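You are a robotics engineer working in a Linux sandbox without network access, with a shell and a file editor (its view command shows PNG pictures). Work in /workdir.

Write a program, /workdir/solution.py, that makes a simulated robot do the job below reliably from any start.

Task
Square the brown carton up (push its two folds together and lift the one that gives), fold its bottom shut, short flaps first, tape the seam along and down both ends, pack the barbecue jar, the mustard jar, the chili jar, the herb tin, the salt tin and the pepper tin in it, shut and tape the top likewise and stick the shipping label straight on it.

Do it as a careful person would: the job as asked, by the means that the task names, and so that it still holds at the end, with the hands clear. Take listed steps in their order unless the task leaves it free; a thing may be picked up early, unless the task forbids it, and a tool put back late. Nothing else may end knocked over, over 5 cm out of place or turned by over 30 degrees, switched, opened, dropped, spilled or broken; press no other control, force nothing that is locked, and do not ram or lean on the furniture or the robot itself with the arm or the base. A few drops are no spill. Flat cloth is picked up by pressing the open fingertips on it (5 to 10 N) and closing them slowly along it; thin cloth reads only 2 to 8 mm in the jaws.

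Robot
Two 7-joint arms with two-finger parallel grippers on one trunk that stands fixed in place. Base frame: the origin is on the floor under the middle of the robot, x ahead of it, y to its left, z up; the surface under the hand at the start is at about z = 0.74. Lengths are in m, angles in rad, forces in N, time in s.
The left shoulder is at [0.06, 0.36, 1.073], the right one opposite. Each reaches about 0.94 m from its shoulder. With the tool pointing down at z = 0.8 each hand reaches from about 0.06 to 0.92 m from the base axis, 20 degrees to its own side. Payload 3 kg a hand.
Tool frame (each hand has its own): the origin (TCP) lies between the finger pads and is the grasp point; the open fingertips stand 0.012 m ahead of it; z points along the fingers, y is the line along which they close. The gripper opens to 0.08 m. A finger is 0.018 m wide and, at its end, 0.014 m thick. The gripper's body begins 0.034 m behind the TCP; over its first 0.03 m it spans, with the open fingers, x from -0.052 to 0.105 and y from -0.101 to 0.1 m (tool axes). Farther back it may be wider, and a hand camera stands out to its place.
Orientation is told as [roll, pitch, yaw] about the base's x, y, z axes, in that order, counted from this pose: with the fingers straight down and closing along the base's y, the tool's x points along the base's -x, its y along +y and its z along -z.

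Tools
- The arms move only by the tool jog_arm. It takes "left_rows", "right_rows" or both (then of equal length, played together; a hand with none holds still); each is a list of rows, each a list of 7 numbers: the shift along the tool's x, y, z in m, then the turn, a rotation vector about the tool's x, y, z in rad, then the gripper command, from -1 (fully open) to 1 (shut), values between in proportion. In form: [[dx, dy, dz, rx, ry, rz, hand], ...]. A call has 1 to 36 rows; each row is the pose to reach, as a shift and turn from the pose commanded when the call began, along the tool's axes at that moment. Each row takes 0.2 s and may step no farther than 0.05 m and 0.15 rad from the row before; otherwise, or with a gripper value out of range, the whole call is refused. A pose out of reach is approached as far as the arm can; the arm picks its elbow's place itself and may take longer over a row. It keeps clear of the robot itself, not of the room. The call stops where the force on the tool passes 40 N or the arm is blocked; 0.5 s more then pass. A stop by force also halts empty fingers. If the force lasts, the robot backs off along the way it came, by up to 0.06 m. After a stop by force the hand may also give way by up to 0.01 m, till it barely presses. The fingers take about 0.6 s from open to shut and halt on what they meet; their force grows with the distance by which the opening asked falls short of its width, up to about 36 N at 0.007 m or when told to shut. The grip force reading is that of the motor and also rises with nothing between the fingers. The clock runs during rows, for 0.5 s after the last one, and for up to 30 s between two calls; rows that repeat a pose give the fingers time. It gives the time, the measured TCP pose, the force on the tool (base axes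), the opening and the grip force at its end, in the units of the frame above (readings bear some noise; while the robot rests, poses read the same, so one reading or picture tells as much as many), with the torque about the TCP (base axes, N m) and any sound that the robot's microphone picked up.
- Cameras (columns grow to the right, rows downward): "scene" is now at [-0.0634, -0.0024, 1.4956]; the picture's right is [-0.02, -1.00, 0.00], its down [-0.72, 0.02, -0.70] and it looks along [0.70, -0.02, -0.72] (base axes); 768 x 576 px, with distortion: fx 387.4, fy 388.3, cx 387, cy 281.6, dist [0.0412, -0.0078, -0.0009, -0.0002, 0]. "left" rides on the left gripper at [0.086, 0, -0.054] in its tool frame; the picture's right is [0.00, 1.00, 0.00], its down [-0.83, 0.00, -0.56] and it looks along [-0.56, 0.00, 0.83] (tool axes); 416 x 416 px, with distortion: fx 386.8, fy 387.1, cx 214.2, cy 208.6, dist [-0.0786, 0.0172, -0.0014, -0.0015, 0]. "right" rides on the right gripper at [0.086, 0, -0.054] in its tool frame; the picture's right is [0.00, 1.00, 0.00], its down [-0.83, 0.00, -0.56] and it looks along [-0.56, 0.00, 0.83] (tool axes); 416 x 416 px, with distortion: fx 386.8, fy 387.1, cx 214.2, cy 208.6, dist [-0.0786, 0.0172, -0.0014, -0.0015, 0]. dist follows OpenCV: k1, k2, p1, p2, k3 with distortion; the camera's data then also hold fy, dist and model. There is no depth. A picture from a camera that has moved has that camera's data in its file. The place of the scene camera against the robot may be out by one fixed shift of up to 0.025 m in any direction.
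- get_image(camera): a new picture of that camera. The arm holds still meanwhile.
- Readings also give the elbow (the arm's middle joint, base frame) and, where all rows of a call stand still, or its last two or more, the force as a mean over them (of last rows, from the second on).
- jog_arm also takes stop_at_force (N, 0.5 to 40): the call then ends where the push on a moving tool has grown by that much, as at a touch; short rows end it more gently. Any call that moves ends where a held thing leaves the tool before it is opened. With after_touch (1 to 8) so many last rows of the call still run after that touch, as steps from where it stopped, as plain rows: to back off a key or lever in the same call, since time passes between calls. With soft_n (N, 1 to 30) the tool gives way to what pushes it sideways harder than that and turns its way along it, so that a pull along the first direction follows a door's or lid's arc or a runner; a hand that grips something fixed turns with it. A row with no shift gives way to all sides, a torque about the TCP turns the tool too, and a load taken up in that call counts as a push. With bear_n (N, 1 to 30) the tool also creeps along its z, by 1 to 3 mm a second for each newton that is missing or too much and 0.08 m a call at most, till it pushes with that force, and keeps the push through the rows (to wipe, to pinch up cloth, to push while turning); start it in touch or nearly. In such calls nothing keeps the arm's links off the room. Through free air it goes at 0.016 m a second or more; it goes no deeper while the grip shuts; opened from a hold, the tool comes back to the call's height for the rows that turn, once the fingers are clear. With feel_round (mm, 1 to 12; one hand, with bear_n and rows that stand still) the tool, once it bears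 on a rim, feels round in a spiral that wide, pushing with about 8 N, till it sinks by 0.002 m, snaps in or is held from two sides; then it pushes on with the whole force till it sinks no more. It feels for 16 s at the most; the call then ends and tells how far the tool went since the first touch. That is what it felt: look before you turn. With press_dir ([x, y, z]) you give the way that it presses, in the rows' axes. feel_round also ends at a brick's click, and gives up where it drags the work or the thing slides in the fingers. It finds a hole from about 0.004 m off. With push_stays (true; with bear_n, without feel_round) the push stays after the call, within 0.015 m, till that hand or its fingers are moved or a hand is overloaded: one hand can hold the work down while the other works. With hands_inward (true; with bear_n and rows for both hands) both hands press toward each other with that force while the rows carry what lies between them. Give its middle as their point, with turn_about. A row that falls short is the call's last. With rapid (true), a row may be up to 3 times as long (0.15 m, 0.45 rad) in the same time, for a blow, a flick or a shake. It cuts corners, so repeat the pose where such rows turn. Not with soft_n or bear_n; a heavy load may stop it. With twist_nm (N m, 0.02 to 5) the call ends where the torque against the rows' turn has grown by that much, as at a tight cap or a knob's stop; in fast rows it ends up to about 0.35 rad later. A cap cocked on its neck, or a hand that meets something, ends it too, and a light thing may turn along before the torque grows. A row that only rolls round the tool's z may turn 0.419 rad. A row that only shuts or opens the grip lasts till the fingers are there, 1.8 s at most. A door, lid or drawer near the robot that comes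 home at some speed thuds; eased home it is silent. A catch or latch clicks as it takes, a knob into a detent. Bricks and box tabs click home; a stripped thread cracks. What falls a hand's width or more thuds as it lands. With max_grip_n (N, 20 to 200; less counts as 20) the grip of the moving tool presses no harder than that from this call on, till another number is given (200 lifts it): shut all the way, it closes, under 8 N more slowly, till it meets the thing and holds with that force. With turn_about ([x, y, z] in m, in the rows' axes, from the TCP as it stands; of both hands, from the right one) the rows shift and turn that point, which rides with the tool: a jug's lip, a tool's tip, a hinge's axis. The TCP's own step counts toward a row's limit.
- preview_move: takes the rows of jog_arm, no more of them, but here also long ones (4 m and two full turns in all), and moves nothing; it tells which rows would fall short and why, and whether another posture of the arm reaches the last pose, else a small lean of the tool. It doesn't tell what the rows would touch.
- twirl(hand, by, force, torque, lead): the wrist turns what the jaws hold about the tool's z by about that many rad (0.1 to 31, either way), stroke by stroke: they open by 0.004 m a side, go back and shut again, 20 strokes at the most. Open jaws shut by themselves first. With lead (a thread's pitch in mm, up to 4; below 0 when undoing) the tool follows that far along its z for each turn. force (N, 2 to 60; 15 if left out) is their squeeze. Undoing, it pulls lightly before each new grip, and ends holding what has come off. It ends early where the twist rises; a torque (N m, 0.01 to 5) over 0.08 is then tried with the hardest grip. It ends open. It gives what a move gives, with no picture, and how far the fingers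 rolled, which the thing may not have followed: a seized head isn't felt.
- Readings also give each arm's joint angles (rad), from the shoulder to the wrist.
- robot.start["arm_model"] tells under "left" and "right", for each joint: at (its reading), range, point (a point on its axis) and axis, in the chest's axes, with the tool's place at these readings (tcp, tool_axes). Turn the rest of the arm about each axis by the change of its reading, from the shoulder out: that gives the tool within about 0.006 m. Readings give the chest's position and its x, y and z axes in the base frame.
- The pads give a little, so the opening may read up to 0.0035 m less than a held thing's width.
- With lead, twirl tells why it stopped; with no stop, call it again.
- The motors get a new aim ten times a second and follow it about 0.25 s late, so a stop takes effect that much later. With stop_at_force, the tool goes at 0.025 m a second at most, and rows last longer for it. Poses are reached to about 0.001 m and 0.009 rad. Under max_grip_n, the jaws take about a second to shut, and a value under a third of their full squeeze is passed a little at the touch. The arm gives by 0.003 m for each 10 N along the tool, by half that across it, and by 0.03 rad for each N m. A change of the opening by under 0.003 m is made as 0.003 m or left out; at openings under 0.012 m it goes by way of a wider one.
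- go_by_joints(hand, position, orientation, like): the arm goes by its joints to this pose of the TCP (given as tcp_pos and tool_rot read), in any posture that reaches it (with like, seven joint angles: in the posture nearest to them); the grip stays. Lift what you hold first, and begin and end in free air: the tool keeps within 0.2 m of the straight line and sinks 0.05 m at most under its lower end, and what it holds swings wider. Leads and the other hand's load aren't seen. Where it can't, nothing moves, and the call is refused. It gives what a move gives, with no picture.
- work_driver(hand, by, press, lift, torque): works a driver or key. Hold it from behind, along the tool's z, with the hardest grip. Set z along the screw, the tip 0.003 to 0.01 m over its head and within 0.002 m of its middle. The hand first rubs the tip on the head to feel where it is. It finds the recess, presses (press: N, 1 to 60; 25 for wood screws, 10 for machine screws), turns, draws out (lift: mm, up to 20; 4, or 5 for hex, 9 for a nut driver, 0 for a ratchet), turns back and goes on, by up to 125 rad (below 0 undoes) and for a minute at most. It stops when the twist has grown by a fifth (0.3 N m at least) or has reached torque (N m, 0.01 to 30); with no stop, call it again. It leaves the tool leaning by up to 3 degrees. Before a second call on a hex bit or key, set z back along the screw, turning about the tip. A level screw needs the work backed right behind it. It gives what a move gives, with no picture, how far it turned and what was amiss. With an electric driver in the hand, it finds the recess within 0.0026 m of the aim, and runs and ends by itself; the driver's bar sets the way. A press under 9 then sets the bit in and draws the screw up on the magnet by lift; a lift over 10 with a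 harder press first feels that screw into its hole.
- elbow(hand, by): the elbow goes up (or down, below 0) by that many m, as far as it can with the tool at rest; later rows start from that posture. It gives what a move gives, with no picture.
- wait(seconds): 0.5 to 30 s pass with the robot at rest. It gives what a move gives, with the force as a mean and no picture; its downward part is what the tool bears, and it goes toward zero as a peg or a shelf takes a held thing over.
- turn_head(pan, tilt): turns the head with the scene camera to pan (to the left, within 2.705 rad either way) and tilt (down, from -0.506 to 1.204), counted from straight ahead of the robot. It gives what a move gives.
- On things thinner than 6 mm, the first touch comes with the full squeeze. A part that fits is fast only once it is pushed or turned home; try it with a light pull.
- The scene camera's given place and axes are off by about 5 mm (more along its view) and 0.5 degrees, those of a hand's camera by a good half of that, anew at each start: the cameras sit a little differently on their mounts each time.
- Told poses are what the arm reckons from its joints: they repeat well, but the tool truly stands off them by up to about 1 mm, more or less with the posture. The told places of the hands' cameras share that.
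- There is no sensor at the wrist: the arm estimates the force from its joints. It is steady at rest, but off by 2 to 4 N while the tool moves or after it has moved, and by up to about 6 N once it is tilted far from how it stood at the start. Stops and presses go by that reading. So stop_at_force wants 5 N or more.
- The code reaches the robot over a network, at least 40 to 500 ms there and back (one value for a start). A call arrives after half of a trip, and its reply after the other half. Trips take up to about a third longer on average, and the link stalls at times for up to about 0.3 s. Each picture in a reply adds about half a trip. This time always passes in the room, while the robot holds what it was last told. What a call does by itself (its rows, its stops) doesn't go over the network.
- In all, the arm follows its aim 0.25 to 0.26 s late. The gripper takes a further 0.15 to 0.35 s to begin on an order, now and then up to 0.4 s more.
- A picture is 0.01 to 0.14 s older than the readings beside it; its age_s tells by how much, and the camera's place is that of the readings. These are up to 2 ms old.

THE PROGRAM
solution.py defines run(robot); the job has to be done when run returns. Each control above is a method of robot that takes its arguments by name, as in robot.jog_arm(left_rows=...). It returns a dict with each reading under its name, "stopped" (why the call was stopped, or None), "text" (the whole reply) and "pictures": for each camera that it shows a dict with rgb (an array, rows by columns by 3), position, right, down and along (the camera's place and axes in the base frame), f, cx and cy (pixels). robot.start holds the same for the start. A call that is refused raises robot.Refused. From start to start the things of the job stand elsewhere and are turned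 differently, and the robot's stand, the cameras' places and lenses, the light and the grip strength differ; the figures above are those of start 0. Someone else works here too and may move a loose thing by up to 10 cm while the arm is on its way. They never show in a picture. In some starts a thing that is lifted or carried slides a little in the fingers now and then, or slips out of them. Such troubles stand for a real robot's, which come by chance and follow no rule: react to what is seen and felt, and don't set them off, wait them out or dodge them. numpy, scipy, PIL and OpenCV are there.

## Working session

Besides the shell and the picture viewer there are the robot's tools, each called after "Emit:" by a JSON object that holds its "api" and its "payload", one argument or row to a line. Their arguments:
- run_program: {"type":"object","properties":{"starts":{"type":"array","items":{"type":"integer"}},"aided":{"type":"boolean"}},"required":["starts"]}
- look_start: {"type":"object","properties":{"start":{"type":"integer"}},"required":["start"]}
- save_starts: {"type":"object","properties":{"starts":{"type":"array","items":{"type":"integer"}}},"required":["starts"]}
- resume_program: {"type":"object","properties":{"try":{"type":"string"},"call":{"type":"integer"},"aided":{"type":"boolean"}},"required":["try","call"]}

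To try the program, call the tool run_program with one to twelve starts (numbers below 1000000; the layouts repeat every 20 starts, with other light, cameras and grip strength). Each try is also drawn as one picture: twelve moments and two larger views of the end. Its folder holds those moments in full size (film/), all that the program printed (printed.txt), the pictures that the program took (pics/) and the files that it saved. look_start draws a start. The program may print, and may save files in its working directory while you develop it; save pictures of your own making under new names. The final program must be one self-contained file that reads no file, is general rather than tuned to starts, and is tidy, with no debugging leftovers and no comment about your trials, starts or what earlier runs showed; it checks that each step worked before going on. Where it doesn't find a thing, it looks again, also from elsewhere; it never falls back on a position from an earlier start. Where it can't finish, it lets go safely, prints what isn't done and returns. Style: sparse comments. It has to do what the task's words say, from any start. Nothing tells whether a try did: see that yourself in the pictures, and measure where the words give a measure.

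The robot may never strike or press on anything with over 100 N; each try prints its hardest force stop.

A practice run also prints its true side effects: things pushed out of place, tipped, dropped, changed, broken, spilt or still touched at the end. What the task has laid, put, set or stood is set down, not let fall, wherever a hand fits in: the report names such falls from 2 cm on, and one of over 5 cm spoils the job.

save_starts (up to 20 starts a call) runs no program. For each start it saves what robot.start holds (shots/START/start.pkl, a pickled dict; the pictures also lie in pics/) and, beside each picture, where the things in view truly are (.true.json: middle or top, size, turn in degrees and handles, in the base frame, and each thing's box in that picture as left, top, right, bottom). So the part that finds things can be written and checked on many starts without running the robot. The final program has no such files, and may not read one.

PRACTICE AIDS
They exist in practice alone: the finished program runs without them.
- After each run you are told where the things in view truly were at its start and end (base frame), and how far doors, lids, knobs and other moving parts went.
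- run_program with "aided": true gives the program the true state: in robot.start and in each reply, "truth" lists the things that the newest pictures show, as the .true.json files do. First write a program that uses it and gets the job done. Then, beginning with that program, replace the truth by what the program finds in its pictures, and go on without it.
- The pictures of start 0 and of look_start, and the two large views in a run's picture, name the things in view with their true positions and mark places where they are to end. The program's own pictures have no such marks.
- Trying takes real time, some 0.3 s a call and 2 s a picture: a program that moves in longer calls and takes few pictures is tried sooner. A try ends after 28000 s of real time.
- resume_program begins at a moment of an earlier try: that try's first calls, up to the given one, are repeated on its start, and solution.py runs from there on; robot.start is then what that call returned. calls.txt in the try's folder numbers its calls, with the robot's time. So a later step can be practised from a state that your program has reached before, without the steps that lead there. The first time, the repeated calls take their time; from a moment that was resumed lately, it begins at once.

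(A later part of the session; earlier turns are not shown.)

```bash
cd /workdir && ls && wc -l src/*.py && cat tools/L.sh && tools/L.sh 103_start121 "!! tape the bottom" 6 60 230
```

```text
__pycache__
build.py
dev
mk.sh
old
pics
runs
shots
solution.py
src
start0
tools
v
  125 src/00_base.py
  206 src/10_bot.py
  124 src/20_poses.py
  186 src/28_view.py
   72 src/29_shapes.py
  130 src/30_eyes.py
  104 src/35_tape.py
  919 src/40_job.py
    9 src/90_run.py
  156 src/99_dev.py
 2031 total
#!/bin/bash
# L.sh RUN PATTERN [before] [after] [width]: log lines round the first match
f=$(ls -d /workdir/runs/$1*/ | head -1)log.txt
n=$(grep -n -- "$2" $f | sed -n "${6:-1}p" | cut -d: -f1); a=$((n-${3:-0})); [ $a -lt 1 ] && a=1
sed -n "$a,$((n+${4:-10}))p" $f | sed 's/  */ /g; s/\[ /[/g; s/ \]/]/g; s/\([ \[-]\)0\./\1./g; s/[^ ]*>\([a-z_]*:[0-9]*\) /\1 /; s/the force on the tool changed by as much as was asked.*/TOUCH/' | cut -c1-${5:-200}
 217 392.6 seek:1039 | r [.582 -.39 .99] F[0 0 0] w0.0598 q[-.3 . .3 2.3 -. .9 .1]
 see gun [.602 -.393 -6.997] S0.98 .98 
 219 394.5 grip_gun:1590 | r [.603 -.393 .814] F[0 0 -2] w0.0478 q[-.2 .4 .1 2.4 -.3 .1 .3]
 220 396.9 grip_gun:1591 | r [.603 -.393 .769] F[-2 1 -2] w0.0478 q[-.1 .6 -. 2.3 -.3 -. .4]
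 221 398.3 grip_gun:1592 | r [.603 -.393 .769] F[-2 0 -1] w0.0219 q[-.1 .6 -. 2.3 -.3 -. .4]
 222 400.9 take_gun:1617 | r [.602 -.393 1.06] F[-1 0 -2] w0.0000 q[-.4 -.1 .3 2.3 . .7 .] >> heard: thud >> stopped in row 10 (right hand): the held thing left the tool; the commanded pose is now the measured one
!! tape the bottom: a move fell short (stopped in row 10 (right hand): the held thing left the tool; the commanded pose is now the measured one)
 223 402.0 let_go:1003 | l [.482 -.079 .941] F[0 0 16] w0.0278 q[.3 .4 .5 2. -.2 .8 1.5] | r [.602 -.393 1.06] F[-1 1 -3] w0.0000 q[-.4 -.1 .3 2.3 . .7 .]
 224 403.3 let_go:1019 | l [.482 -.079 .941] F[0 0 17] w0.0462 q[.3 .4 .5 2. -.2 .8 1.5] | r [.602 -.393 1.06] F[-1 1 -2] w0.0200 q[-.4 -.1 .3 2.3 . .7 .]
 225 404.5 let_go:1020 | l [.482 -.077 .994] F[-1 1 1] w0.0478 q[.3 .3 .5 1.9 -.2 1. 1.4] | r [.595 -.393 1.119] F[1 1 -2] w0.0200 q[-.4 -.2 .3 2.2 .1 .8 .]
 226 405.5 let_go:1021 | l [.482 -.077 1.063] F[0 1 -2] w0.0478 q[.3 .2 .5 1.9 -.1 1.1 1.4]
 227 409.5 stand_over:1100 | l [.462 .11 1.138] F[0 0 0] w0.0798 q[.2 -.3 .3 2.2 .1 1.2 -.6] | r [.622 -.191 1.146] F[-1 -1 -1] w0.0800 q[-.1 .1 .4 1.8 -. 1.3 -1.8]
 228 410.3 stand_over:1100 | l [.463 .103 1.146] F[-1 1 1] w0.0798 q[.2 -.3 .3 2.2 .1 1.2 -.6] | r [.621 -.187 1.145] F[0 0 -1] w0.0800 q[-.1 .1 .4 1.8 -. 1.3 -1.8]
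 see box [.54 -.041 28.534] L0.62 S0.51 .91 err 1 mm -.5 deg [44. 46. 90. 90.] | bbf=45.2 fbf=44 lbf=87.4 rbf=87.5
 231 412.4 park:1034 | l [.463 .113 1.146] F[1 1 0] w0.0798 q[.2 -.3 .3 2.2 .1 1.2 -.6]
 232 415.2 park:1034 | l [.299 .499 1.131] F[0 0 0] w0.0798 q[-.4 -.9 -.1 2.7 -.1 1.4 -.4]
 233 416.7 park:1034 | l [.3 .5 1.13] F[0 0 1] w0.0798 q[-.8 -.9 .2 2.7 .2 1.4 -.7]
 234 417.4 park:1034 | l [.3 .5 1.13] F[0 1 1] w0.0798 q[-.8 -.9 .2 2.7 .2 1.4 -.7]
 235 421.2 seek:1039 | r [.431 -.393 1.1] F[-1 0 -1] w0.0600 q[-.4 -.6 .3 2.5 .2 1.2 -.2]
 236 422.0 seek:1039 | r [.433 -.393 1.101] F[0 0 -1] w0.0600 q[-.4 -.6 .3 2.5 .2 1.2 -.2]
 see dropped_gun [.605 -.474 -11.072] L0.96 S0.47 .28 err 2 mm -.1 deg 90 | {'centre': [.634, -.478, .786], 'yaw': -11.0, 'tilt': 90, 'call': 237}
 238 423.7 seek:1039 | r [.436 -.474 1.101] F[0 1 -2] w0.0600 q[-.5 -.5 .2 2.5 .1 1.2 -.4]
 239 424.4 seek:1039 | r [.436 -.473 1.1] F[0 1 0] w0.0600 q[-.5 -.5 .2 2.5 .1 1.2 -.4]
 see dropped_gun [.604 -.472 -10.405] L0.95 S0.49 .27 err 2 mm .6 deg 90 | {'centre': [.634, -.478, .786], 'yaw': -11.0, 'tilt': 90, 'call': 240}
 241 427.1 touch_gun:1672 | r [.671 -.465 1.038] F[0 0 -1] w0.0103 q[-.4 .3 .3 1.8 -.1 1.1 -.1]
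 242 427.9 touch_gun:1672 | r [.67 -.464 1.041] F[0 1 0] w0.0103 q[-.4 .2 .3 1.8 -.1 1.1 -.1]
 243 429.5 touch_gun:1673 | r [.672 -.465 .877] F[0 0 -1] w0.0103 q[-.4 .5 .3 1.9 -.2 .7 -.]
 244 431.2 touch_gun:1674 | r [.671 -.466 .866] F[0 0 -1] w0.0103 q[-.4 .5 .3 2. -.2 .7 -.] >> stopped in row 6 (right hand): TOUCH
 245 432.6 touch_gun:1675 | r [.672 -.465 .865] F[-4 0 7] w0.0106 q[-.4 .5 .3 2. -.2 .7 -.]
 246 435.4 tip_gun:1687 | r [.685 -.389 .832] F[0 0 1] w0.0103 q[-.3 .6 .3 1.9 -.2 .7 .1]
 247 437.3 seek:1039 | r [.687 -.39 1.097] F[-2 0 -2] w0.0103 q[-.3 .2 .3 1.7 -.1 1.2 .]
 248 439.1 seek:1039 | r [.435 -.472 1.098] F[1 0 -1] w0.0596 q[-.5 -.5 .2 2.5 .1 1.1 -.4]
 249 439.9 seek:1039 | r [.434 -.473 1.101] F[-1 0 0] w0.0596 q[-.5 -.5 .2 2.5 .1 1.2 -.4]
 see dropped_gun [.601 -.481 -3.329] L0.97 S0.67 .13 err 2 mm .7 deg 0 | {'centre': [.635, -.467, .769], 'yaw': -4.0, 'tilt': 0, 'call': 250}
 251 444.2 stand_over:1100 | l [.462 .109 1.149] F[0 0 0] w0.0798 q[-.4 -.4 .8 2.2 .3 1.3 -.8] | r [.619 -.192 1.146] F[-1 0 -2] w0.0796 q[-. .1 .3 1.8 -. 1.3 -1.8]
 252 445.8 stand_over:1100 | l [.462 .109 1.145] F[-1 0 -1] w0.0798 q[.1 -.3 .5 2.2 .1 1.2 -.6]
 253 447.0 stand_over:1100 | l [.461 .109 1.146] F[-2 0 0] w0.0798 q[.3 -.3 .2 2.2 .1 1.2 -.6]
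 254 447.8 stand_over:1100 | l [.461 .104 1.146] F[-1 2 0] w0.0798 q[.3 -.3 .2 2.2 .1 1.2 -.6] | r [.618 -.185 1.146] F[-1 0 -2] w0.0796 q[-. .1 .3 1.8 -. 1.3 -1.7]
 see box [.54 -.041 28.464] S0.92 .92 err 1 mm -.5 deg [44. 46. 90. 90.] | bbf=45.2 fbf=44 lbf=87.4 rbf=87.5
 257 448.9 stand_beside:1105 | r [.618 -.196 1.145] F[0 -1 -1] w0.0796 q[-. .1 .3 1.8 -. 1.3 -1.8]
 258 450.9 stand_beside:1105 | r [.668 -.278 1.129] F[-1 0 -1] w0.0796 q[-.1 .2 .2 1.6 .1 1.4 -2.]
 259 452.4 stand_beside:1105 | r [.668 -.279 1.13] F[0 1 -2] w0.0796 q[-.1 .2 .2 1.6 .1 1.4 -2.]
 260 455.4 press_seam:1752 | l [.478 .021 1.051] F[0 1 -1] w0.0759 q[.3 -. .4 2.1 -. 1. 1.2]
 261 456.6 press_seam:1752 | l [.477 -.073 1.051] F[-1 2 -1] w0.0759 q[.4 .2 .5 1.9 -.1 1.1 1.4]
 262 457.7 press_seam:1753 | l [.478 -.074 1.003] F[0 1 0] w0.0759 q[.4 .3 .4 1.9 -.1 1. 1.4]
 263 458.9 press_seam:1754 | l [.478 -.074 .991] F[1 0 1] w0.0759 q[.4 .3 .4 2. -.1 .9 1.4]
 264 462.9 press_seam:1755 | l [.478 -.074 .942] F[-1 1 8] w0.0269 q[.4 .3 .4 2. -.2 .8 1.4]
 265 464.3 press_seam:1756 | l [.479 -.075 .941] F[-2 0 16] w0.0269 q[.4 .3 .4 2. -.2 .8 1.4]
 266 465.4 stand_beside:1105 | r [.667 -.375 1.13] F[-2 1 -1] w0.0796 q[-.2 .2 .2 1.6 .1 1.4 -2.2]
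 267 466.3 stand_beside:1105 | r [.668 -.376 1.13] F[-1 -1 -1] w0.0796 q[-.2 .2 .2 1.6 .1 1.4 -2.2]
 268 467.4 stand_beside:1105 | r [.669 -.278 1.13] F[0 0 -2] w0.0796 q[-.1 .2 .2 1.6 .1 1.4 -2.]
 see box [.539 -.039 28.564] S0.81 .81 err 2 mm .6 deg [90. 90. 90. 90.] | 
 270 468.8 seek:1039 | r [.668 -.374 1.13] F[0 1 -1] w0.0796 q[-.2 .2 .2 1.6 .1 1.4 -2.2]
 271 472.6 seek:1039 | r [.587 -.562 .995] F[1 1 -2] w0.0596 q[-.3 .1 -.1 2.1 . .9 -.2]
 272 473.8 seek:1039 | r [.587 -.562 .995] F[-2 1 -1] w0.0596 q[-.5 .1 .2 2.1 -. .9 -.2]
 273 474.6 seek:1039 | r [.587 -.563 .995] F[-1 1 -1] w0.0596 q[-.5 .1 .2 2.1 -. .9 -.2]
 see label [.627 -.569 -8.736] L0.69 S0.70 .70 err 0 mm .3 deg 
 275 476.0 seek:1039 | r [.581 -.48 .99] F[0 0 -3] w0.0596 q[-.5 .1 .2 2.2 -. .9 -.2]
 276 476.8 seek:1039 | r [.581 -.48 .99] F[0 0 -2] w0.0596 q[-.5 .1 .2 2.2 -. .9 -.2]
 see gun [.6 -.481 -3.339] S0.99 .99 
 278 478.8 grip_gun:1590 | r [.598 -.481 .827] F[-2 1 1] w0.0476 q[-.4 .4 .2 2.2 -.2 .5 -.] >> stopped in row 5 (right hand): the force on the tool passed its limit at 40 N (the readings are from after the stop); the commanded pos
!! tape the bottom: a move fell short (stopped in row 5 (right hand): the force on the tool passed its limit at 40 N (the readings are from after the stop); the commanded pose is now the measured one)
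 279 480.0 let_go:1003 | l [.479 -.075 .943] F[0 0 6] w0.0274 q[.4 .3 .4 2. -.2 .8 1.4] | r [.599 -.481 .827] F[-2 1 2] w0.0476 q[-.4 .4 .2 2.2 -.2 .5 -.]
 280 481.8 let_go:1019 | l [.479 -.075 .946] F[0 0 6] w0.0471 q[.4 .3 .4 2. -.2 .8 1.4] | r [.599 -.481 .827] F[0 0 -1] w0.0676 q[-.4 .4 .2 2.2 -.2 .5 -.]
 281 483.0 let_go:1020 | l [.478 -.074 1.002] F[-1 1 -1] w0.0476 q[.4 .3 .4 2. -.1 1. 1.4] | r [.599 -.481 .886] F[0 0 -2] w0.0676 q[-.4 .3 .2 2.2 -.1 .6 -.1]
 282 484.6 let_go:1021 | l [.479 -.075 1.067] F[-1 0 -1] w0.0476 q[.4 .2 .4 1.9 -.1 1.1 1.4] | r [.599 -.483 1.069] F[0 1 -2] w0.0676 q[-.4 . .2 2. -. 1.1 -.2]
 283 488.4 stand_over:1100 | l [.46 .111 1.143] F[0 0 0] w0.0798 q[.3 -.3 .2 2.2 .1 1.2 -.6] | r [.616 -.192 1.148] F[1 0 -2] w0.0796 q[-.1 .1 .4 1.8 -. 1.3 -1.8]
```

```bash
cd /workdir && grep -n "def " src/40_job.py
```

```text
9:    def __init__(self, robot):
19:    def steps(self):
37:    def tried(self, name, action):
45:    def attempt(self, name, step):
53:    def let_go(self):
85:    def park(self, hands=HANDS):
89:    def seek(self, what, guess, stand, cameras, see, close=0.04):
105:    def survey(self, what, see):
121:    def find_things(self):
129:        def find(what, see):
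142:    def find_flat(self):
143:        def stand(flat):
149:    def stand_over(self, box, lateral=0.165, up=0.216):
155:    def stand_beside(self, box, hand="right"):
160:    def find_tube(self):
163:    def find_box(self, flaps=None, hand=None):
168:    def find_gun(self):
169:        def stand(gun):
175:    def find_dropped_gun(self):
176:        def stand(gun):
182:    def find_label(self):
183:        def stand(label):
189:    def item_spots(self):
193:    def find_item(self, name, leans):
197:        def see(views, _):
207:    def find_fallen_item(self, name):
218:    def drag_path(self):
224:    def in_the_way(self, p, spare=0.0):
236:    def others(self, name):
239:    def free_spot(self, name, wanted=0.1):
250:    def grasp_point(self, name, p):
253:    def room(self, points, carton=(0.2, 0.165), name=None):
268:    def grasp(self, name, p, leans, like=-50):
272:        def lack(yaw, lean):
281:    def hover(self, name, p, leans):
287:    def pick(self, name, leans):
297:    def take(self, name, p, widest):
305:    def set_down(self, p, R):
314:    def set_aside(self, name):
328:    def shortfall(self, name, p, R):
340:    def above(self, p, R):
343:    def fallen_grips(self, name, item):
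354:    def fetch_item(self, name, item):
364:        def end(yaw):
368:        def cost(yaw):
383:    def restore_item(self):
393:    def awkward(self, name):
396:    def clear_site(self):
403:    def in_carton(self, name):
407:    def retake(self, name):
423:    def pack(self, name):
447:    def drag(self):
461:    def square(self):
467:        def sweep(degrees, press):
495:    def move_box(self, start, end, headings, half, rolls=(0, 0), height=None, w=0.07):
500:        def key(k, gap, up=0.0, z=None):
504:        def carry(step, *keys):
523:    def stand_up(self):
533:    def line_up(self):
537:        def hold(box, w, up=0.0):
552:    def flip(self):
562:    def reseat(self):
572:    def flare(self, kind):
580:    def fold_short(self):
593:    def fold_long(self):
613:    def expect(self, state, what):
618:    def shut(self):
631:    def open_top(self):
641:    def grip_gun(self, height, lean):
650:    def slide_gun(self, to):
658:    def feeder_overlap(self, gun):
662:    def take_gun(self):
672:    def lift_gun(self):
684:    def return_gun(self):
696:    def gun_room(self, points):
699:    def plan_fetch(self):
705:        def lack(by, yaw):
721:    def touch_gun(self, top, force):
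730:    def drag_gun(self, by):
735:    def tip_gun(self):
742:    def hang_gun(self, yaw):
764:    def recover_gun(self):
785:    def tidy_gun(self):
786:        def astray():
798:    def press_seam(self):
811:    def hold_box(self):
820:    def is_taped(self):
830:    def tape(self):
853:    def take_label(self):
868:    def lay_label(self):
875:        def laying(up, pitch, r=0.112):
896:    def label_on_box(self):
902:    def press_label(self, label):
911:    def stick_label(self):
```

```bash
cd /workdir && sed -n 1,235p src/40_job.py
```

```text
class Job:
    """Every step looks first and can be taken up again after a trouble."""

    HOVER = TABLE + 0.22
    LEANS = range(-25, 26, 5)

    def __init__(self, robot):
        self.bot = Bot(robot)
        self.eyes = Eyes(self.bot)
        self.shoulder = {h: arm.point[1, :2] for h, arm in self.bot.arm.items()}
        self.items, self.packed = {}, []
        self.table = self.leaflet = self.flat = self.site = self.box = self.gun = self.gun_home = self.label = None
        self.held = self.in_doubt = None
        self.has_label = self.gun_astray = False
        self.misses = 0

    def steps(self):
        return [("find the things", self.find_things),
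                ("clear the work place", self.clear_site),
                ("square the carton up", self.square),
                ("stand the carton on its head", self.stand_up),
                ("turn the carton to the work place", self.line_up),
                ("fold the bottom shut", self.shut),
                ("tape the bottom", self.tape),
                ("put the tape gun back", self.tidy_gun),
                ("turn the carton upright", self.flip),
                ("open the top flaps", self.open_top),
                *(("pack the " + name, partial(self.pack, name)) for name in ITEMS),
                ("fold the top shut", self.shut),
                ("tape the top", self.tape),
                ("put the tape gun back again", self.tidy_gun),
                ("stick the label on", self.stick_label),
                ("take the hands away", self.park)]

    def tried(self, name, action):
        try:
            action()
            return True
        except (Trouble, self.bot.robot.Refused) as trouble:
            print("%s: %s" % (name, trouble))
            return False

    def attempt(self, name, step):
        for _ in range(8):
            if self.tried(name, step):
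                return True
            if not any(self.tried("let go", self.let_go) for _ in range(3)):
                break
        return False

    def let_go(self):
        """Puts down what the hands hold and lifts them clear."""
        bot = self.bot
        bot.wait(0.5)
        bot.sync(*HANDS)
        if self.held and bot.width("left") > 0.04:
            p, R = self.held
            bot.rise(p[2] + 0.18, ["left"])
            bot.travel((p + Z * 0.18, R))
            self.set_down(p, R)
        elif self.held:
            self.items[self.in_doubt] = bot.p["left"][:2]
        self.held = None
        carried = self.gun_home and bot.w["right"] == SHUT
        armed = carried and bot.width("right") > 0.014 and not self.gun_astray
        if carried and not armed:
            self.gun = Place(*bot.p["right"][:2], self.gun.heading)
        self.gun_astray = self.gun_home and not armed
        hands = ["left"] if armed else HANDS
        bot.grip(**{h: min(bot.width(h) + 0.02, OPEN) for h in (["left"] if self.has_label else hands)}, max_grip_n=200)
        bot.shift(**{h: (Z - bot.R[h][:, 2]) * 0.03 for h in hands}, step=0.02, may_stop=True)
        bot.rise(TABLE + 0.33, hands, may_stop=True)
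        for h in hands:
            if bot.arm[h].margin(bot.joints(h)) < 0.05:
                bot.repose(h, *parked(h))
        if armed:
            self.lift_gun()
            self.park(["left"])
            self.return_gun()

    # Finding things

    def park(self, hands=HANDS):
        self.bot.rise(1.06, hands, may_stop=True)
        self.bot.travel(**{h: parked(h) for h in hands})

    def seek(self, what, guess, stand, cameras, see, close=0.04):
        """Looks from a stand over the thing till it is where it was expected; else from higher up, then with the head."""
        for _ in range(4):
            stand(guess)
            found = see(self.eyes.look(*cameras), guess)
            if found and found.gap(guess) < close:
                return found
            if not found:
                self.bot.shift(**{h: Z * 0.12 for h in cameras}, may_stop=True)
                found = see(self.eyes.look(*cameras), guess)
            if not found:
                self.park(cameras)
                found = see(self.eyes.look("scene"), guess)
            guess = found or guess
        raise Trouble("can't find " + what)

    def survey(self, what, see):
        """With the head, turned another way each time that it sees nothing; then with each hand from above."""
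        for pan, tilt in ((0, 0.85), (0.3, 0.95), (-0.3, 0.95)):
            self.bot.call("turn_head", pan=pan, tilt=tilt)
            found = see(self.eyes.look("scene"))
            if found:
                return found
        self.bot.call("turn_head", pan=0, tilt=0.85)
        for hand, y in product(HANDS, (0.36, 0.1, 0.62)):
            self.bot.travel(**{hand: (vec(0.32, 0, 1.13) + OUTWARD[hand] * y, down())})
            found = see(self.eyes.look(hand))
            self.park([hand])
            if found:
                return found
        raise Trouble("can't find " + what)

    def find_things(self):
        eyes = self.eyes
        self.park()
        self.flat = self.survey("the carton", lambda views: eyes.flat(views, Place(0.52, 0)))
        self.find_flat()
        self.park()
        views = [eyes.gauged_scene(self.flat)]

        def find(what, see):
            return see(views) or self.survey(what, see)

        table = self.table = find("the table", lambda v: eyes.table(v, Place(self.flat.x - 0.2, self.flat.y - 0.05)))
        self.gun = find("the tape gun", lambda v: eyes.gun(v, Place(*table.at(0.25, -0.3)[:2]), 0.3))
        self.leaflet = find("the leaflet", lambda v: eyes.leaflet(v, Place(*table.at(0.5)[:2])))
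        self.label = find("the label", lambda v: eyes.label(v, Place(*self.gun.at(0.03, -0.19)[:2]), reach=0.2))
        self.items = {name: find("the " + name, lambda v: eyes.item(v, name, self.item_spots())).xy for name in ITEMS}

        x = float(np.clip(min(max(table.x + 0.16, 0.52), self.leaflet.x - 0.21), 0.478, 0.57))
        y = float(np.clip(self.flat.y, np.interp(x, [0.478, 0.51, 0.54, 0.57], [0.008, -0.045, -0.06, -0.03]), 0.02))
        self.site = Place(x, y, np.interp(x, [0.478, 0.5, 0.57], [37.7, 34.5, 23 - 50 * y]))  # where both arms reach every side

    def find_flat(self):
        def stand(flat):
            self.bot.rise(1.0)
            self.bot.travel(*((vec(flat.x - 0.15, flat.y + s * 0.14, 1.07), down(), OPEN) for s in (1, -1)))

        self.flat = self.seek("the flat carton", self.flat, stand, HANDS, self.eyes.flat, 0.06)

    def stand_over(self, box, lateral=0.165, up=0.216):
        if box.heading > 60:
            box, up = Place(box.x, box.y, 0, box.top), up + 0.06
        self.bot.rise(box.at(z=up - 0.1)[2])
        self.bot.travel(*((box.at(0, s * lateral, up), axes(-Z, s * box.side), OPEN) for s in (1, -1)))

    def stand_beside(self, box, hand="right"):
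        out = box.side * OUTWARD[hand][1]
        self.bot.rise(box.at(z=0.1)[2], [hand])
        self.bot.travel(**{hand: (box.at(z=0.2) + out * 0.27, axes(-Z * cos(12) - out * sin(12), out), OPEN)})

    def find_tube(self):
        self.box = self.seek("the squared carton", self.box, partial(self.stand_over, lateral=0.2, up=0.36), HANDS, self.eyes.tube)

    def find_box(self, flaps=None, hand=None):
        box = Place(*self.box.key(), self.box.top, self.box.flaps if flaps is None else flaps)
        stand, cameras = (partial(self.stand_beside, hand=hand), [hand]) if hand else (self.stand_over, HANDS)
        self.box = self.seek("the carton", box, stand, cameras, self.eyes.box)

    def find_gun(self):
        def stand(gun):
            self.bot.rise(self.HOVER, ["right"])
            self.bot.travel(right=(gun.at(-0.02, 0, 0.25), down(gun.heading), 0.06))

        self.gun = self.seek("the tape gun", self.gun, stand, ["right"], self.eyes.gun)

    def find_dropped_gun(self):
        def stand(gun):
            self.bot.rise(TABLE + 0.36, ["right"])
            self.bot.travel(right=(vec(max(gun.x - 0.17, 0.34), gun.y, TABLE + 0.36), down(), 0.06))

        self.gun = self.seek("the tape gun", self.gun, stand, ["right"], self.eyes.dropped_gun)

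    def find_label(self):
        def stand(label):
            self.bot.rise(self.HOVER, ["right"])
            self.bot.travel(right=(label.at(-0.04, 0, FEEDER + 0.18), down(label.heading), 0.06))

        self.label = self.seek("the label", self.label, stand, ["right"], self.eyes.label)

    def item_spots(self):
        spots = self.table.world(lattice(np.arange(0, TABLE_DEPTH, 0.005), np.arange(-0.3, TABLE_HALF, 0.005), [0]))[:, :2]
        return spots[self.gun.local(spots)[1] > 0.1]

    def find_item(self, name, leans):
        """Also notes where its neighbours are."""
        spots, self.in_doubt = self.item_spots(), name

        def see(views, _):
            for other in set(self.items) - {name, *self.packed}:
                found = self.eyes.item(views, other, spots[np.linalg.norm(spots - self.items[other], axis=1) < 0.13])
                if found and views[0].on_hand:
                    self.items[other] = found.xy
            return self.eyes.item(views, name, spots)

        self.items[name] = self.seek("the " + name, Place(*self.items[name]), lambda place: self.hover(name, place.xy, leans),
                                     ["left"], see).xy

    def find_fallen_item(self, name):
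        spots = self.item_spots()
        if self.box:
            spots = spots[np.any(np.abs(self.box.local(spots)) > [[HALF_L], [HALF_W]], axis=0)]
        item = self.seek("the " + name, Place(*self.items[name]), lambda place: self.hover(name, place.xy + self.site.side[:2] * 0.03, [0]),
                         ["left"], lambda views, _: self.eyes.fallen_item(views, name, spots))
        self.items[name] = item.xy
        return item

    # Jars and tins

    def drag_path(self):
        """The flat carton goes clear of the gun first, then straight and level with the work place."""
        y = max(self.flat.y, self.gun.at(0.071, 0.03)[1] + 0.054 + FOLD + 0.07)
        keys = [self.flat.key(), (self.flat.x, y, self.flat.heading), (self.site.x, y, 0)]
        return [self.flat] + [Place(*k) for k in blend(keys, (0.012, 0.012, 3))]

    def in_the_way(self, p, spare=0.0):
        """Whether an item at p (or at each of them) would be hit by the carton or by a hand that works on it."""
        s, l = self.site.local(p)
        hit = (np.hypot(s, l) < 0.275 + spare) | ((abs(s) < 0.08 + spare) & (abs(l) < 0.35 + spare))
        if self.box is None:
            for flat in self.drag_path():
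                s, l = flat.local(p)
                hit |= np.hypot(np.maximum(abs(s) - 0.134, 0), np.maximum(abs(l) - FOLD, 0)) < 0.042 + spare
            hit |= (abs(s) < 0.14 + spare) & (abs(l) < FOLD + 0.10 + spare)
            hit |= (abs(s) < 0.06 + spare) & (abs(l) < FOLD + 0.175 + spare)
        return hit
```

```bash
cd /workdir && sed -n 636,919p src/40_job.py
```

```text
        self.flare("short")
        self.expect(OPENED, "open")

    # Tape

    def grip_gun(self, height, lean):
        bot = self.bot
        bot.go(right=(*on_gun(self.gun, 0.074, lean), 0.048))
        bot.go(right=self.gun.at(z=height), stop_at_force=15)
        bot.grip(right=SHUT)
        if not 0.014 < bot.width("right") < 0.028:
            raise Trouble("missed the tape gun")
        self.gun_home = self.gun_home or self.gun

    def slide_gun(self, to):
        """Moves the gun over the table by the top of its handle, where the hand passes over the label feeder."""
        bot, height = self.bot, FEEDER - 0.03
        self.grip_gun(height, 0)
        bot.go(right=on_gun(to, height, 0), step=0.008, angle=0.06)
        bot.grip(right=0.048)
        self.gun = to

    def feeder_overlap(self, gun):
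        s, l = gun.local(self.label.world(lattice(about(0.026, 0.06, 0.01), about(0, 0.06, 0.01), [0])))
        return max(0.0, 0.11 + l[abs(s) < 0.045].max(initial=-1.0))

    def take_gun(self):
        self.find_label()
        self.find_gun()
        aside = self.feeder_overlap(self.gun)
        if aside:
            self.slide_gun(Place(*self.gun.at(0, aside)[:2], self.gun.heading))
            self.find_gun()
        self.grip_gun(GUN_MID, GUN_LEAN)
        self.bot.go(right=self.gun.at(z=self.box.top + 0.13), step=0.03)

    def lift_gun(self):
        """Off whichever face of the carton the roller is at."""
        bot, box = self.bot, self.box
        R = bot.R["right"] @ turn(Y, GUN_LEAN)
        roller = bot.p["right"] + R @ ROLLER
        (s, l), z = box.local(roller), roller[2] - box.at()[2]
        if abs(l) < HALF_W and z < 0.06:
            rise = max(math.degrees(math.asin(min(R[2, 0], 1))), 52)
            s, z = (s, z + 0.015) if z > 0 else (0.15 if s > 0 else -0.16, z)
            bot.go(right=[gun_pose(box, s, z, rise), moved(gun_pose(box, s, 0.06, rise), -box.side * 0.05)], step=0.025)
        bot.rise(box.at(z=0.1)[2], ["right"])

    def return_gun(self):
        bot, home = self.bot, self.gun_home
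        self.lift_gun()
        gun = self.gun = Place(*home.at(0, self.feeder_overlap(home))[:2], home.heading)
        bot.travel(right=on_gun(gun, self.box.top + 0.1))
        bot.go(right=gun.at(z=GUN_MID + 0.018))
        bot.go(right=gun.at(z=GUN_MID - 0.002), step=0.003, stop_at_force=8, may_stop=True)
        bot.grip(right=0.048)
        bot.go(right=gun.at(z=0.074))
        if gun.gap(home) > 0.015:
            self.slide_gun(home)

    def gun_room(self, points):
        return self.room(points, (HALF_L + CARD, HALF_W + CARD))

    def plan_fetch(self):
        """How far to drag a dropped gun till it can be lifted by the handle's end and carried home, and the hand's yaw there."""
        gun, shoulder = self.gun, self.shoulder["right"]
        outline = gun.world(GUN_POINTS * (1, cos(gun.roll), 1))
        share = np.linspace(0, 1, 10)[:, None]

        def lack(by, yaw):
            tail = gun.at(GUN_TAIL, 0, 0.026) + by
            reach = norm(tail[:2] - shoulder)
            wrist = ring(*(tail[:2] + (shoulder - tail[:2]) * 0.07 / reach), TABLE + 0.22, 0.13)
            return np.maximum([min(self.gun_room(outline), 0.01) - self.gun_room(outline + share[..., None] * by),
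                               0.01 - self.gun_room(np.vstack([tail + HAND_POINTS @ down(yaw).T, wrist])),
                               0.1 - self.gun_room(tail + share * (self.gun_home.at(0.1) - tail) + Z * 0.2),
                               0.08 - self.table.local(gun.at(0.07) + by)[0], reach - 0.74, 0.35 - reach,
                               abs(wrapped(yaw - bearing(tail[:2] - shoulder) - 57)) / 1000 - 0.145], 0).sum()

        options = [(by, gun.heading + k) for by in lattice(about(0, 0.3, 0.03), about(0, 0.3, 0.03), [0]) for k in (0, 180)]
        by, yaw = min(options, key=lambda o: 100 * lack(*o) + norm(o[0]))
        if lack(by, yaw) > 0.02:
            raise Trouble("the tape gun lies out of reach")
        return by, yaw

    def touch_gun(self, top, force):
        bot = self.bot
        yaws = [yaw for yaw in range(-70, 181, 10) if self.gun.roll != 270 or abs(sin(yaw - self.gun.heading)) < 0.5]  # clear of the roller
        yaw = max(yaws, key=lambda yaw: min(self.gun_room(top + HAND_POINTS @ down(yaw).T), 0.03) - abs(yaw) / 1e4)
        bot.travel(right=(np.r_[top[:2], TABLE + 0.3], down(yaw), 0.01))
        bot.go(right=top + Z * 0.025)
        bot.go(right=top, step=0.004, stop_at_force=6, may_stop=True)
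        bot.bear("right", force)

    def drag_gun(self, by):
        self.touch_gun(self.gun.at(0.068, 0, 0.056), 12)
        self.bot.shift(right=by, step=0.01, bear_n=12)
        self.gun = Place(*(self.gun.at() + by)[:2], self.gun.heading)

    def tip_gun(self):
        """Rolls a gun that stands on an edge over by the rim of its roll, to the side where there is room."""
        bot, gun = self.bot, self.gun
        side = max((1, -1), key=lambda s: min(self.gun_room(gun.world(lattice((0, 0.064, 0.13), [0.14 * s], [0.03]))), 0))
        self.touch_gun(gun.at(0.064, 0.02 * side, 0.111), 7)
        bot.go(right=[bot.p["right"] + (gun.side * side * sin(a) + Z * (cos(a) - 1)) * 0.111 for a in range(4, 45, 4)], bear_n=7)

    def hang_gun(self, yaw):
        """Lifted by the handle's end, the gun swings down between the pads; it is then laid on its proper side."""
        bot, gun = self.bot, self.gun
        home = Place(*self.gun_home.at(0, self.feeder_overlap(self.gun_home))[:2], self.gun_home.heading)
        bot.travel(right=(gun.at(GUN_TAIL, 0, 0.27), down(yaw), 0.05))
        bot.go(right=gun.at(GUN_TAIL, 0, 0.06))
        bot.go(right=gun.at(GUN_TAIL, 0, 0.02 if gun.roll else GUN_MID), stop_at_force=15)
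        bot.grip(right=SHUT, max_grip_n=20)
        bot.go(right=gun.at(GUN_TAIL, 0, 0.38), step=0.015)
        if bot.width("right") < 0.014:
            raise Trouble("missed the tape gun")
        R = down(yaw + home.heading - gun.heading + gun.roll)
        bot.travel(right=(home.at(0.1, 0, 0.38), R))
        bot.go(right=(home.at(0.1, 0, 0.31), turn(home.side, -40) @ R), angle=0.06)
        bot.go(right=home.at(0.1, 0, 0.25), step=0.005, stop_at_force=5, may_stop=True)
        first = math.degrees(math.asin(min((bot.p["right"][2] - TABLE) / GUN_SPAN, 0.99)))
        head = home.at(0.1 + GUN_SPAN * cos(first))
        bot.go(right=[(head + GUN_SPAN * (Z * sin(up) - home.d * cos(up)), turn(home.side, -40 * up / first) @ R)
                      for up in np.linspace(first, 6, 24)] + [(home.at(GUN_TAIL, 0, GUN_MID), R)], step=0.015)
        bot.grip(right=0.05, max_grip_n=200)
        self.gun = home

    def recover_gun(self):
        """Brings back a gun that has tumbled out of the hand."""
        if self.gun_astray:
            self.find_box()
            self.park(["left"])
            for _ in range(6):
                self.find_dropped_gun()
                gun, home = self.gun, self.gun_home
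                if not gun.roll and gun.gap(home) < 0.1 and abs(wrapped(gun.heading - home.heading)) < 35:
                    self.gun, self.gun_astray = Place(gun.x, gun.y, wrapped(gun.heading)), False
                    return
                if gun.roll % 180:
                    self.tip_gun()
                    continue
                by, yaw = self.plan_fetch()
                if by.any():
                    self.drag_gun(by)
                else:
                    self.hang_gun(yaw)
            raise Trouble("the tape gun doesn't come back")

    def tidy_gun(self):
        def astray():
            self.find_gun()
            return self.gun.gap(self.gun_home) > 0.025 or abs(self.gun.heading - self.gun_home.heading) > 12

        self.recover_gun()
        if self.gun_home and astray():
            self.take_gun()
            self.return_gun()
            if astray():
                raise Trouble("it isn't in its place")
        self.gun_home = None

    def press_seam(self):
        """Two fingers bring both long flaps down, closing with their arc so that they don't shove the box."""
        bot, box = self.bot, self.box
        rest = min(*box.flaps[:2], 80)
        r = float(np.clip((HALF_W + CARD * cos(rest) - 0.038) / sin(rest), 0.055, 0.072))
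        arc = [(box.at(-0.07, 0, TIP + r * cos(deg) + CARD * (sin(deg) - 1)), axes(-Z, -box.d),
                2 * (HALF_W - r * sin(deg) + CARD * cos(deg))) for deg in np.linspace(rest, 93, 16)]
        bot.travel(raised(arc[0], 0.06))
        bot.go(raised(arc[0], 0.012), step=0.02)
        bot.go(arc[0], step=0.005)
        bot.play({"left": [(p, R, w) for (p, R, _), (_, _, w) in zip(arc, arc[1:] + arc[-1:])]})
        bot.bear("left", 16, stays=True)

    def hold_box(self):
        """Beside the seam, out of the gun's way."""
        bot, box = self.bot, self.box
        pose = fingers(box.at(0, 0.06, 0.005), -box.side, 35, 0.075)
        bot.go([bot.p["left"] + Z * 0.03, moved(pose, Z * 0.06 + box.side * 0.05)])
        bot.go(raised(pose, 0.016), step=0.012)
        bot.go(pose, step=0.004)
        bot.bear("left", 20, stays=True)

    def is_taped(self):
        """Along the seam and down both ends."""
        self.find_box()
        bot, box = self.bot, self.box
        if min(box.flaps) < 68:
            return False
        bot.travel(*((box.at(s * 0.2, 0, 0.13), axes(-Z, s * box.d)) for s in (1, -1)))
        parts = lattice(np.arange(0, 0.116, 0.005), [0], [0]), lattice([HALF_L + CARD], [0], about(-0.026, 0.016, 0.004))
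        return all(self.eyes.taped(view, box, part * (s, 1, 1)) > 0.8 for view, s in zip(self.eyes.look(*HANDS), (1, -1)) for part in parts)

    def tape(self):
        bot = self.bot
        self.recover_gun()
        if self.is_taped():
            return
        self.reseat()
        self.stand_beside(self.box)
        self.press_seam()
        self.find_box(CLOSED, "right")
        self.take_gun()
        strip = TapeRun(bot, self.box)
        strip.start()
        self.hold_box()
        strip.along()
        strip.finish()
        self.lift_gun()
        bot.shift(left=Z * 0.1 + self.box.side * 0.05)
        self.return_gun()
        if not self.is_taped():
            raise Trouble("the tape doesn't cover the seam and both ends")

    # Label

    def take_label(self):
        bot = self.bot
        self.find_label()
        label = self.label
        edge = label_pose(label.at(0.007 - LABEL_L / 2, 0, FEEDER + 0.011), label.heading, 42, 0.04)
        bot.travel(right=moved(edge, Z * 0.08 - label.d * 0.04))
        bot.go(right=[moved(edge, -label.d * 0.04)] * 2 + [edge], step=0.015)
        bot.go(right=[(None, None, w) for w in (0.03, 0.02, 0.01, SHUT, SHUT)])
        bot.go(right=[edge[0] + Z * z - label.d * back for z, back in ((0.02, 0.005), (0.06, 0.01), (0.12, 0.02))], step=0.01)
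        view = self.eyes.view("right")
        if np.mean(view.read("dark", label.world(lattice(about(0.02, 0.03, 0.005), both(0.02), [FEEDER]))) < 0.3) > 0.6:
            raise Trouble("it stayed on the feeder")
        self.has_label = True
        bot.travel(right=label_pose(edge[0] + Z * 0.24, label.heading + 20, 90, SHUT))

    def lay_label(self):
        """Its far end first; the left hand pins that while the right one slides off the near end."""
        bot = self.bot
        self.find_box(hand="left")
        box = self.box
        far = box.at(LABEL_L / 2 + 0.008, -0.04)

        def laying(up, pitch, r=0.112):
            return label_pose(far + r * (Z * sin(up) - box.d * cos(up)) - Z * 0.001, box.heading, pitch, SHUT)

        pin = fingers(far - box.d * 0.02 + Z * 0.003, -box.d, 15)
        aside = moved(pin, Z * 0.1 + box.d * 0.08 + box.side * 0.08)
        bot.travel(right=raised(laying(66, 90), 0.12))
        bot.settle("right", -0.3, 1)
        bot.travel(aside)
        bot.go(right=raised(laying(66, 56), 0.02))
        bot.go(right=[laying(66, 56), laying(45, 56), laying(25, 56, 0.109)], step=0.008)
        bot.go(raised(pin, 0.015))
        bot.go(pin, step=0.005)
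        bot.bear("left", 10, stays=True)
        bot.grip(right=0.012)
        self.has_label = False
        bot.shift(right=-box.d * 0.025, step=0.003)
        bot.shift(right=Z * 0.03 - box.d * 0.025, may_stop=True)
        bot.go([raised(pin, 0.015), aside])
        bot.go(right=raised(laying(66, 90), 0.12)[:2])
        self.park(["right"])

    def label_on_box(self):
        self.find_box()
        box = self.box
        label = self.eyes.label(self.eyes.look(*HANDS), Place(*box.at(0, -0.04)[:2], box.heading), UPRIGHT, 0.06)
        return label if label and np.all(np.abs(box.local(label.xy)) < (HALF_L, HALF_W)) else None

    def press_label(self, label):
        dabs = []
        for s in about(0, 0.045, 0.015)[::-1]:
            pose = fingers(label.at(s, 0, UPRIGHT), -label.d, 0, 0.025)
            dabs += [raised(pose, z) for z in (0.008, -0.003, -0.003, 0.008)]
        self.bot.travel(raised(dabs[0], 0.08), parked("right"))
        self.bot.go(raised(dabs[0], 0.01))
        self.bot.go(dabs, step=0.004)

    def stick_label(self):
        if not self.has_label and not self.label_on_box():
            self.take_label()
        if self.has_label:
            self.lay_label()
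        self.press_label(Place(*self.box.at(0, -0.04)[:2], self.box.heading))
        label = self.label_on_box()
        if not label or abs(label.heading - self.box.heading) > 6:
            raise Trouble("it doesn't lie straight on the carton")
```

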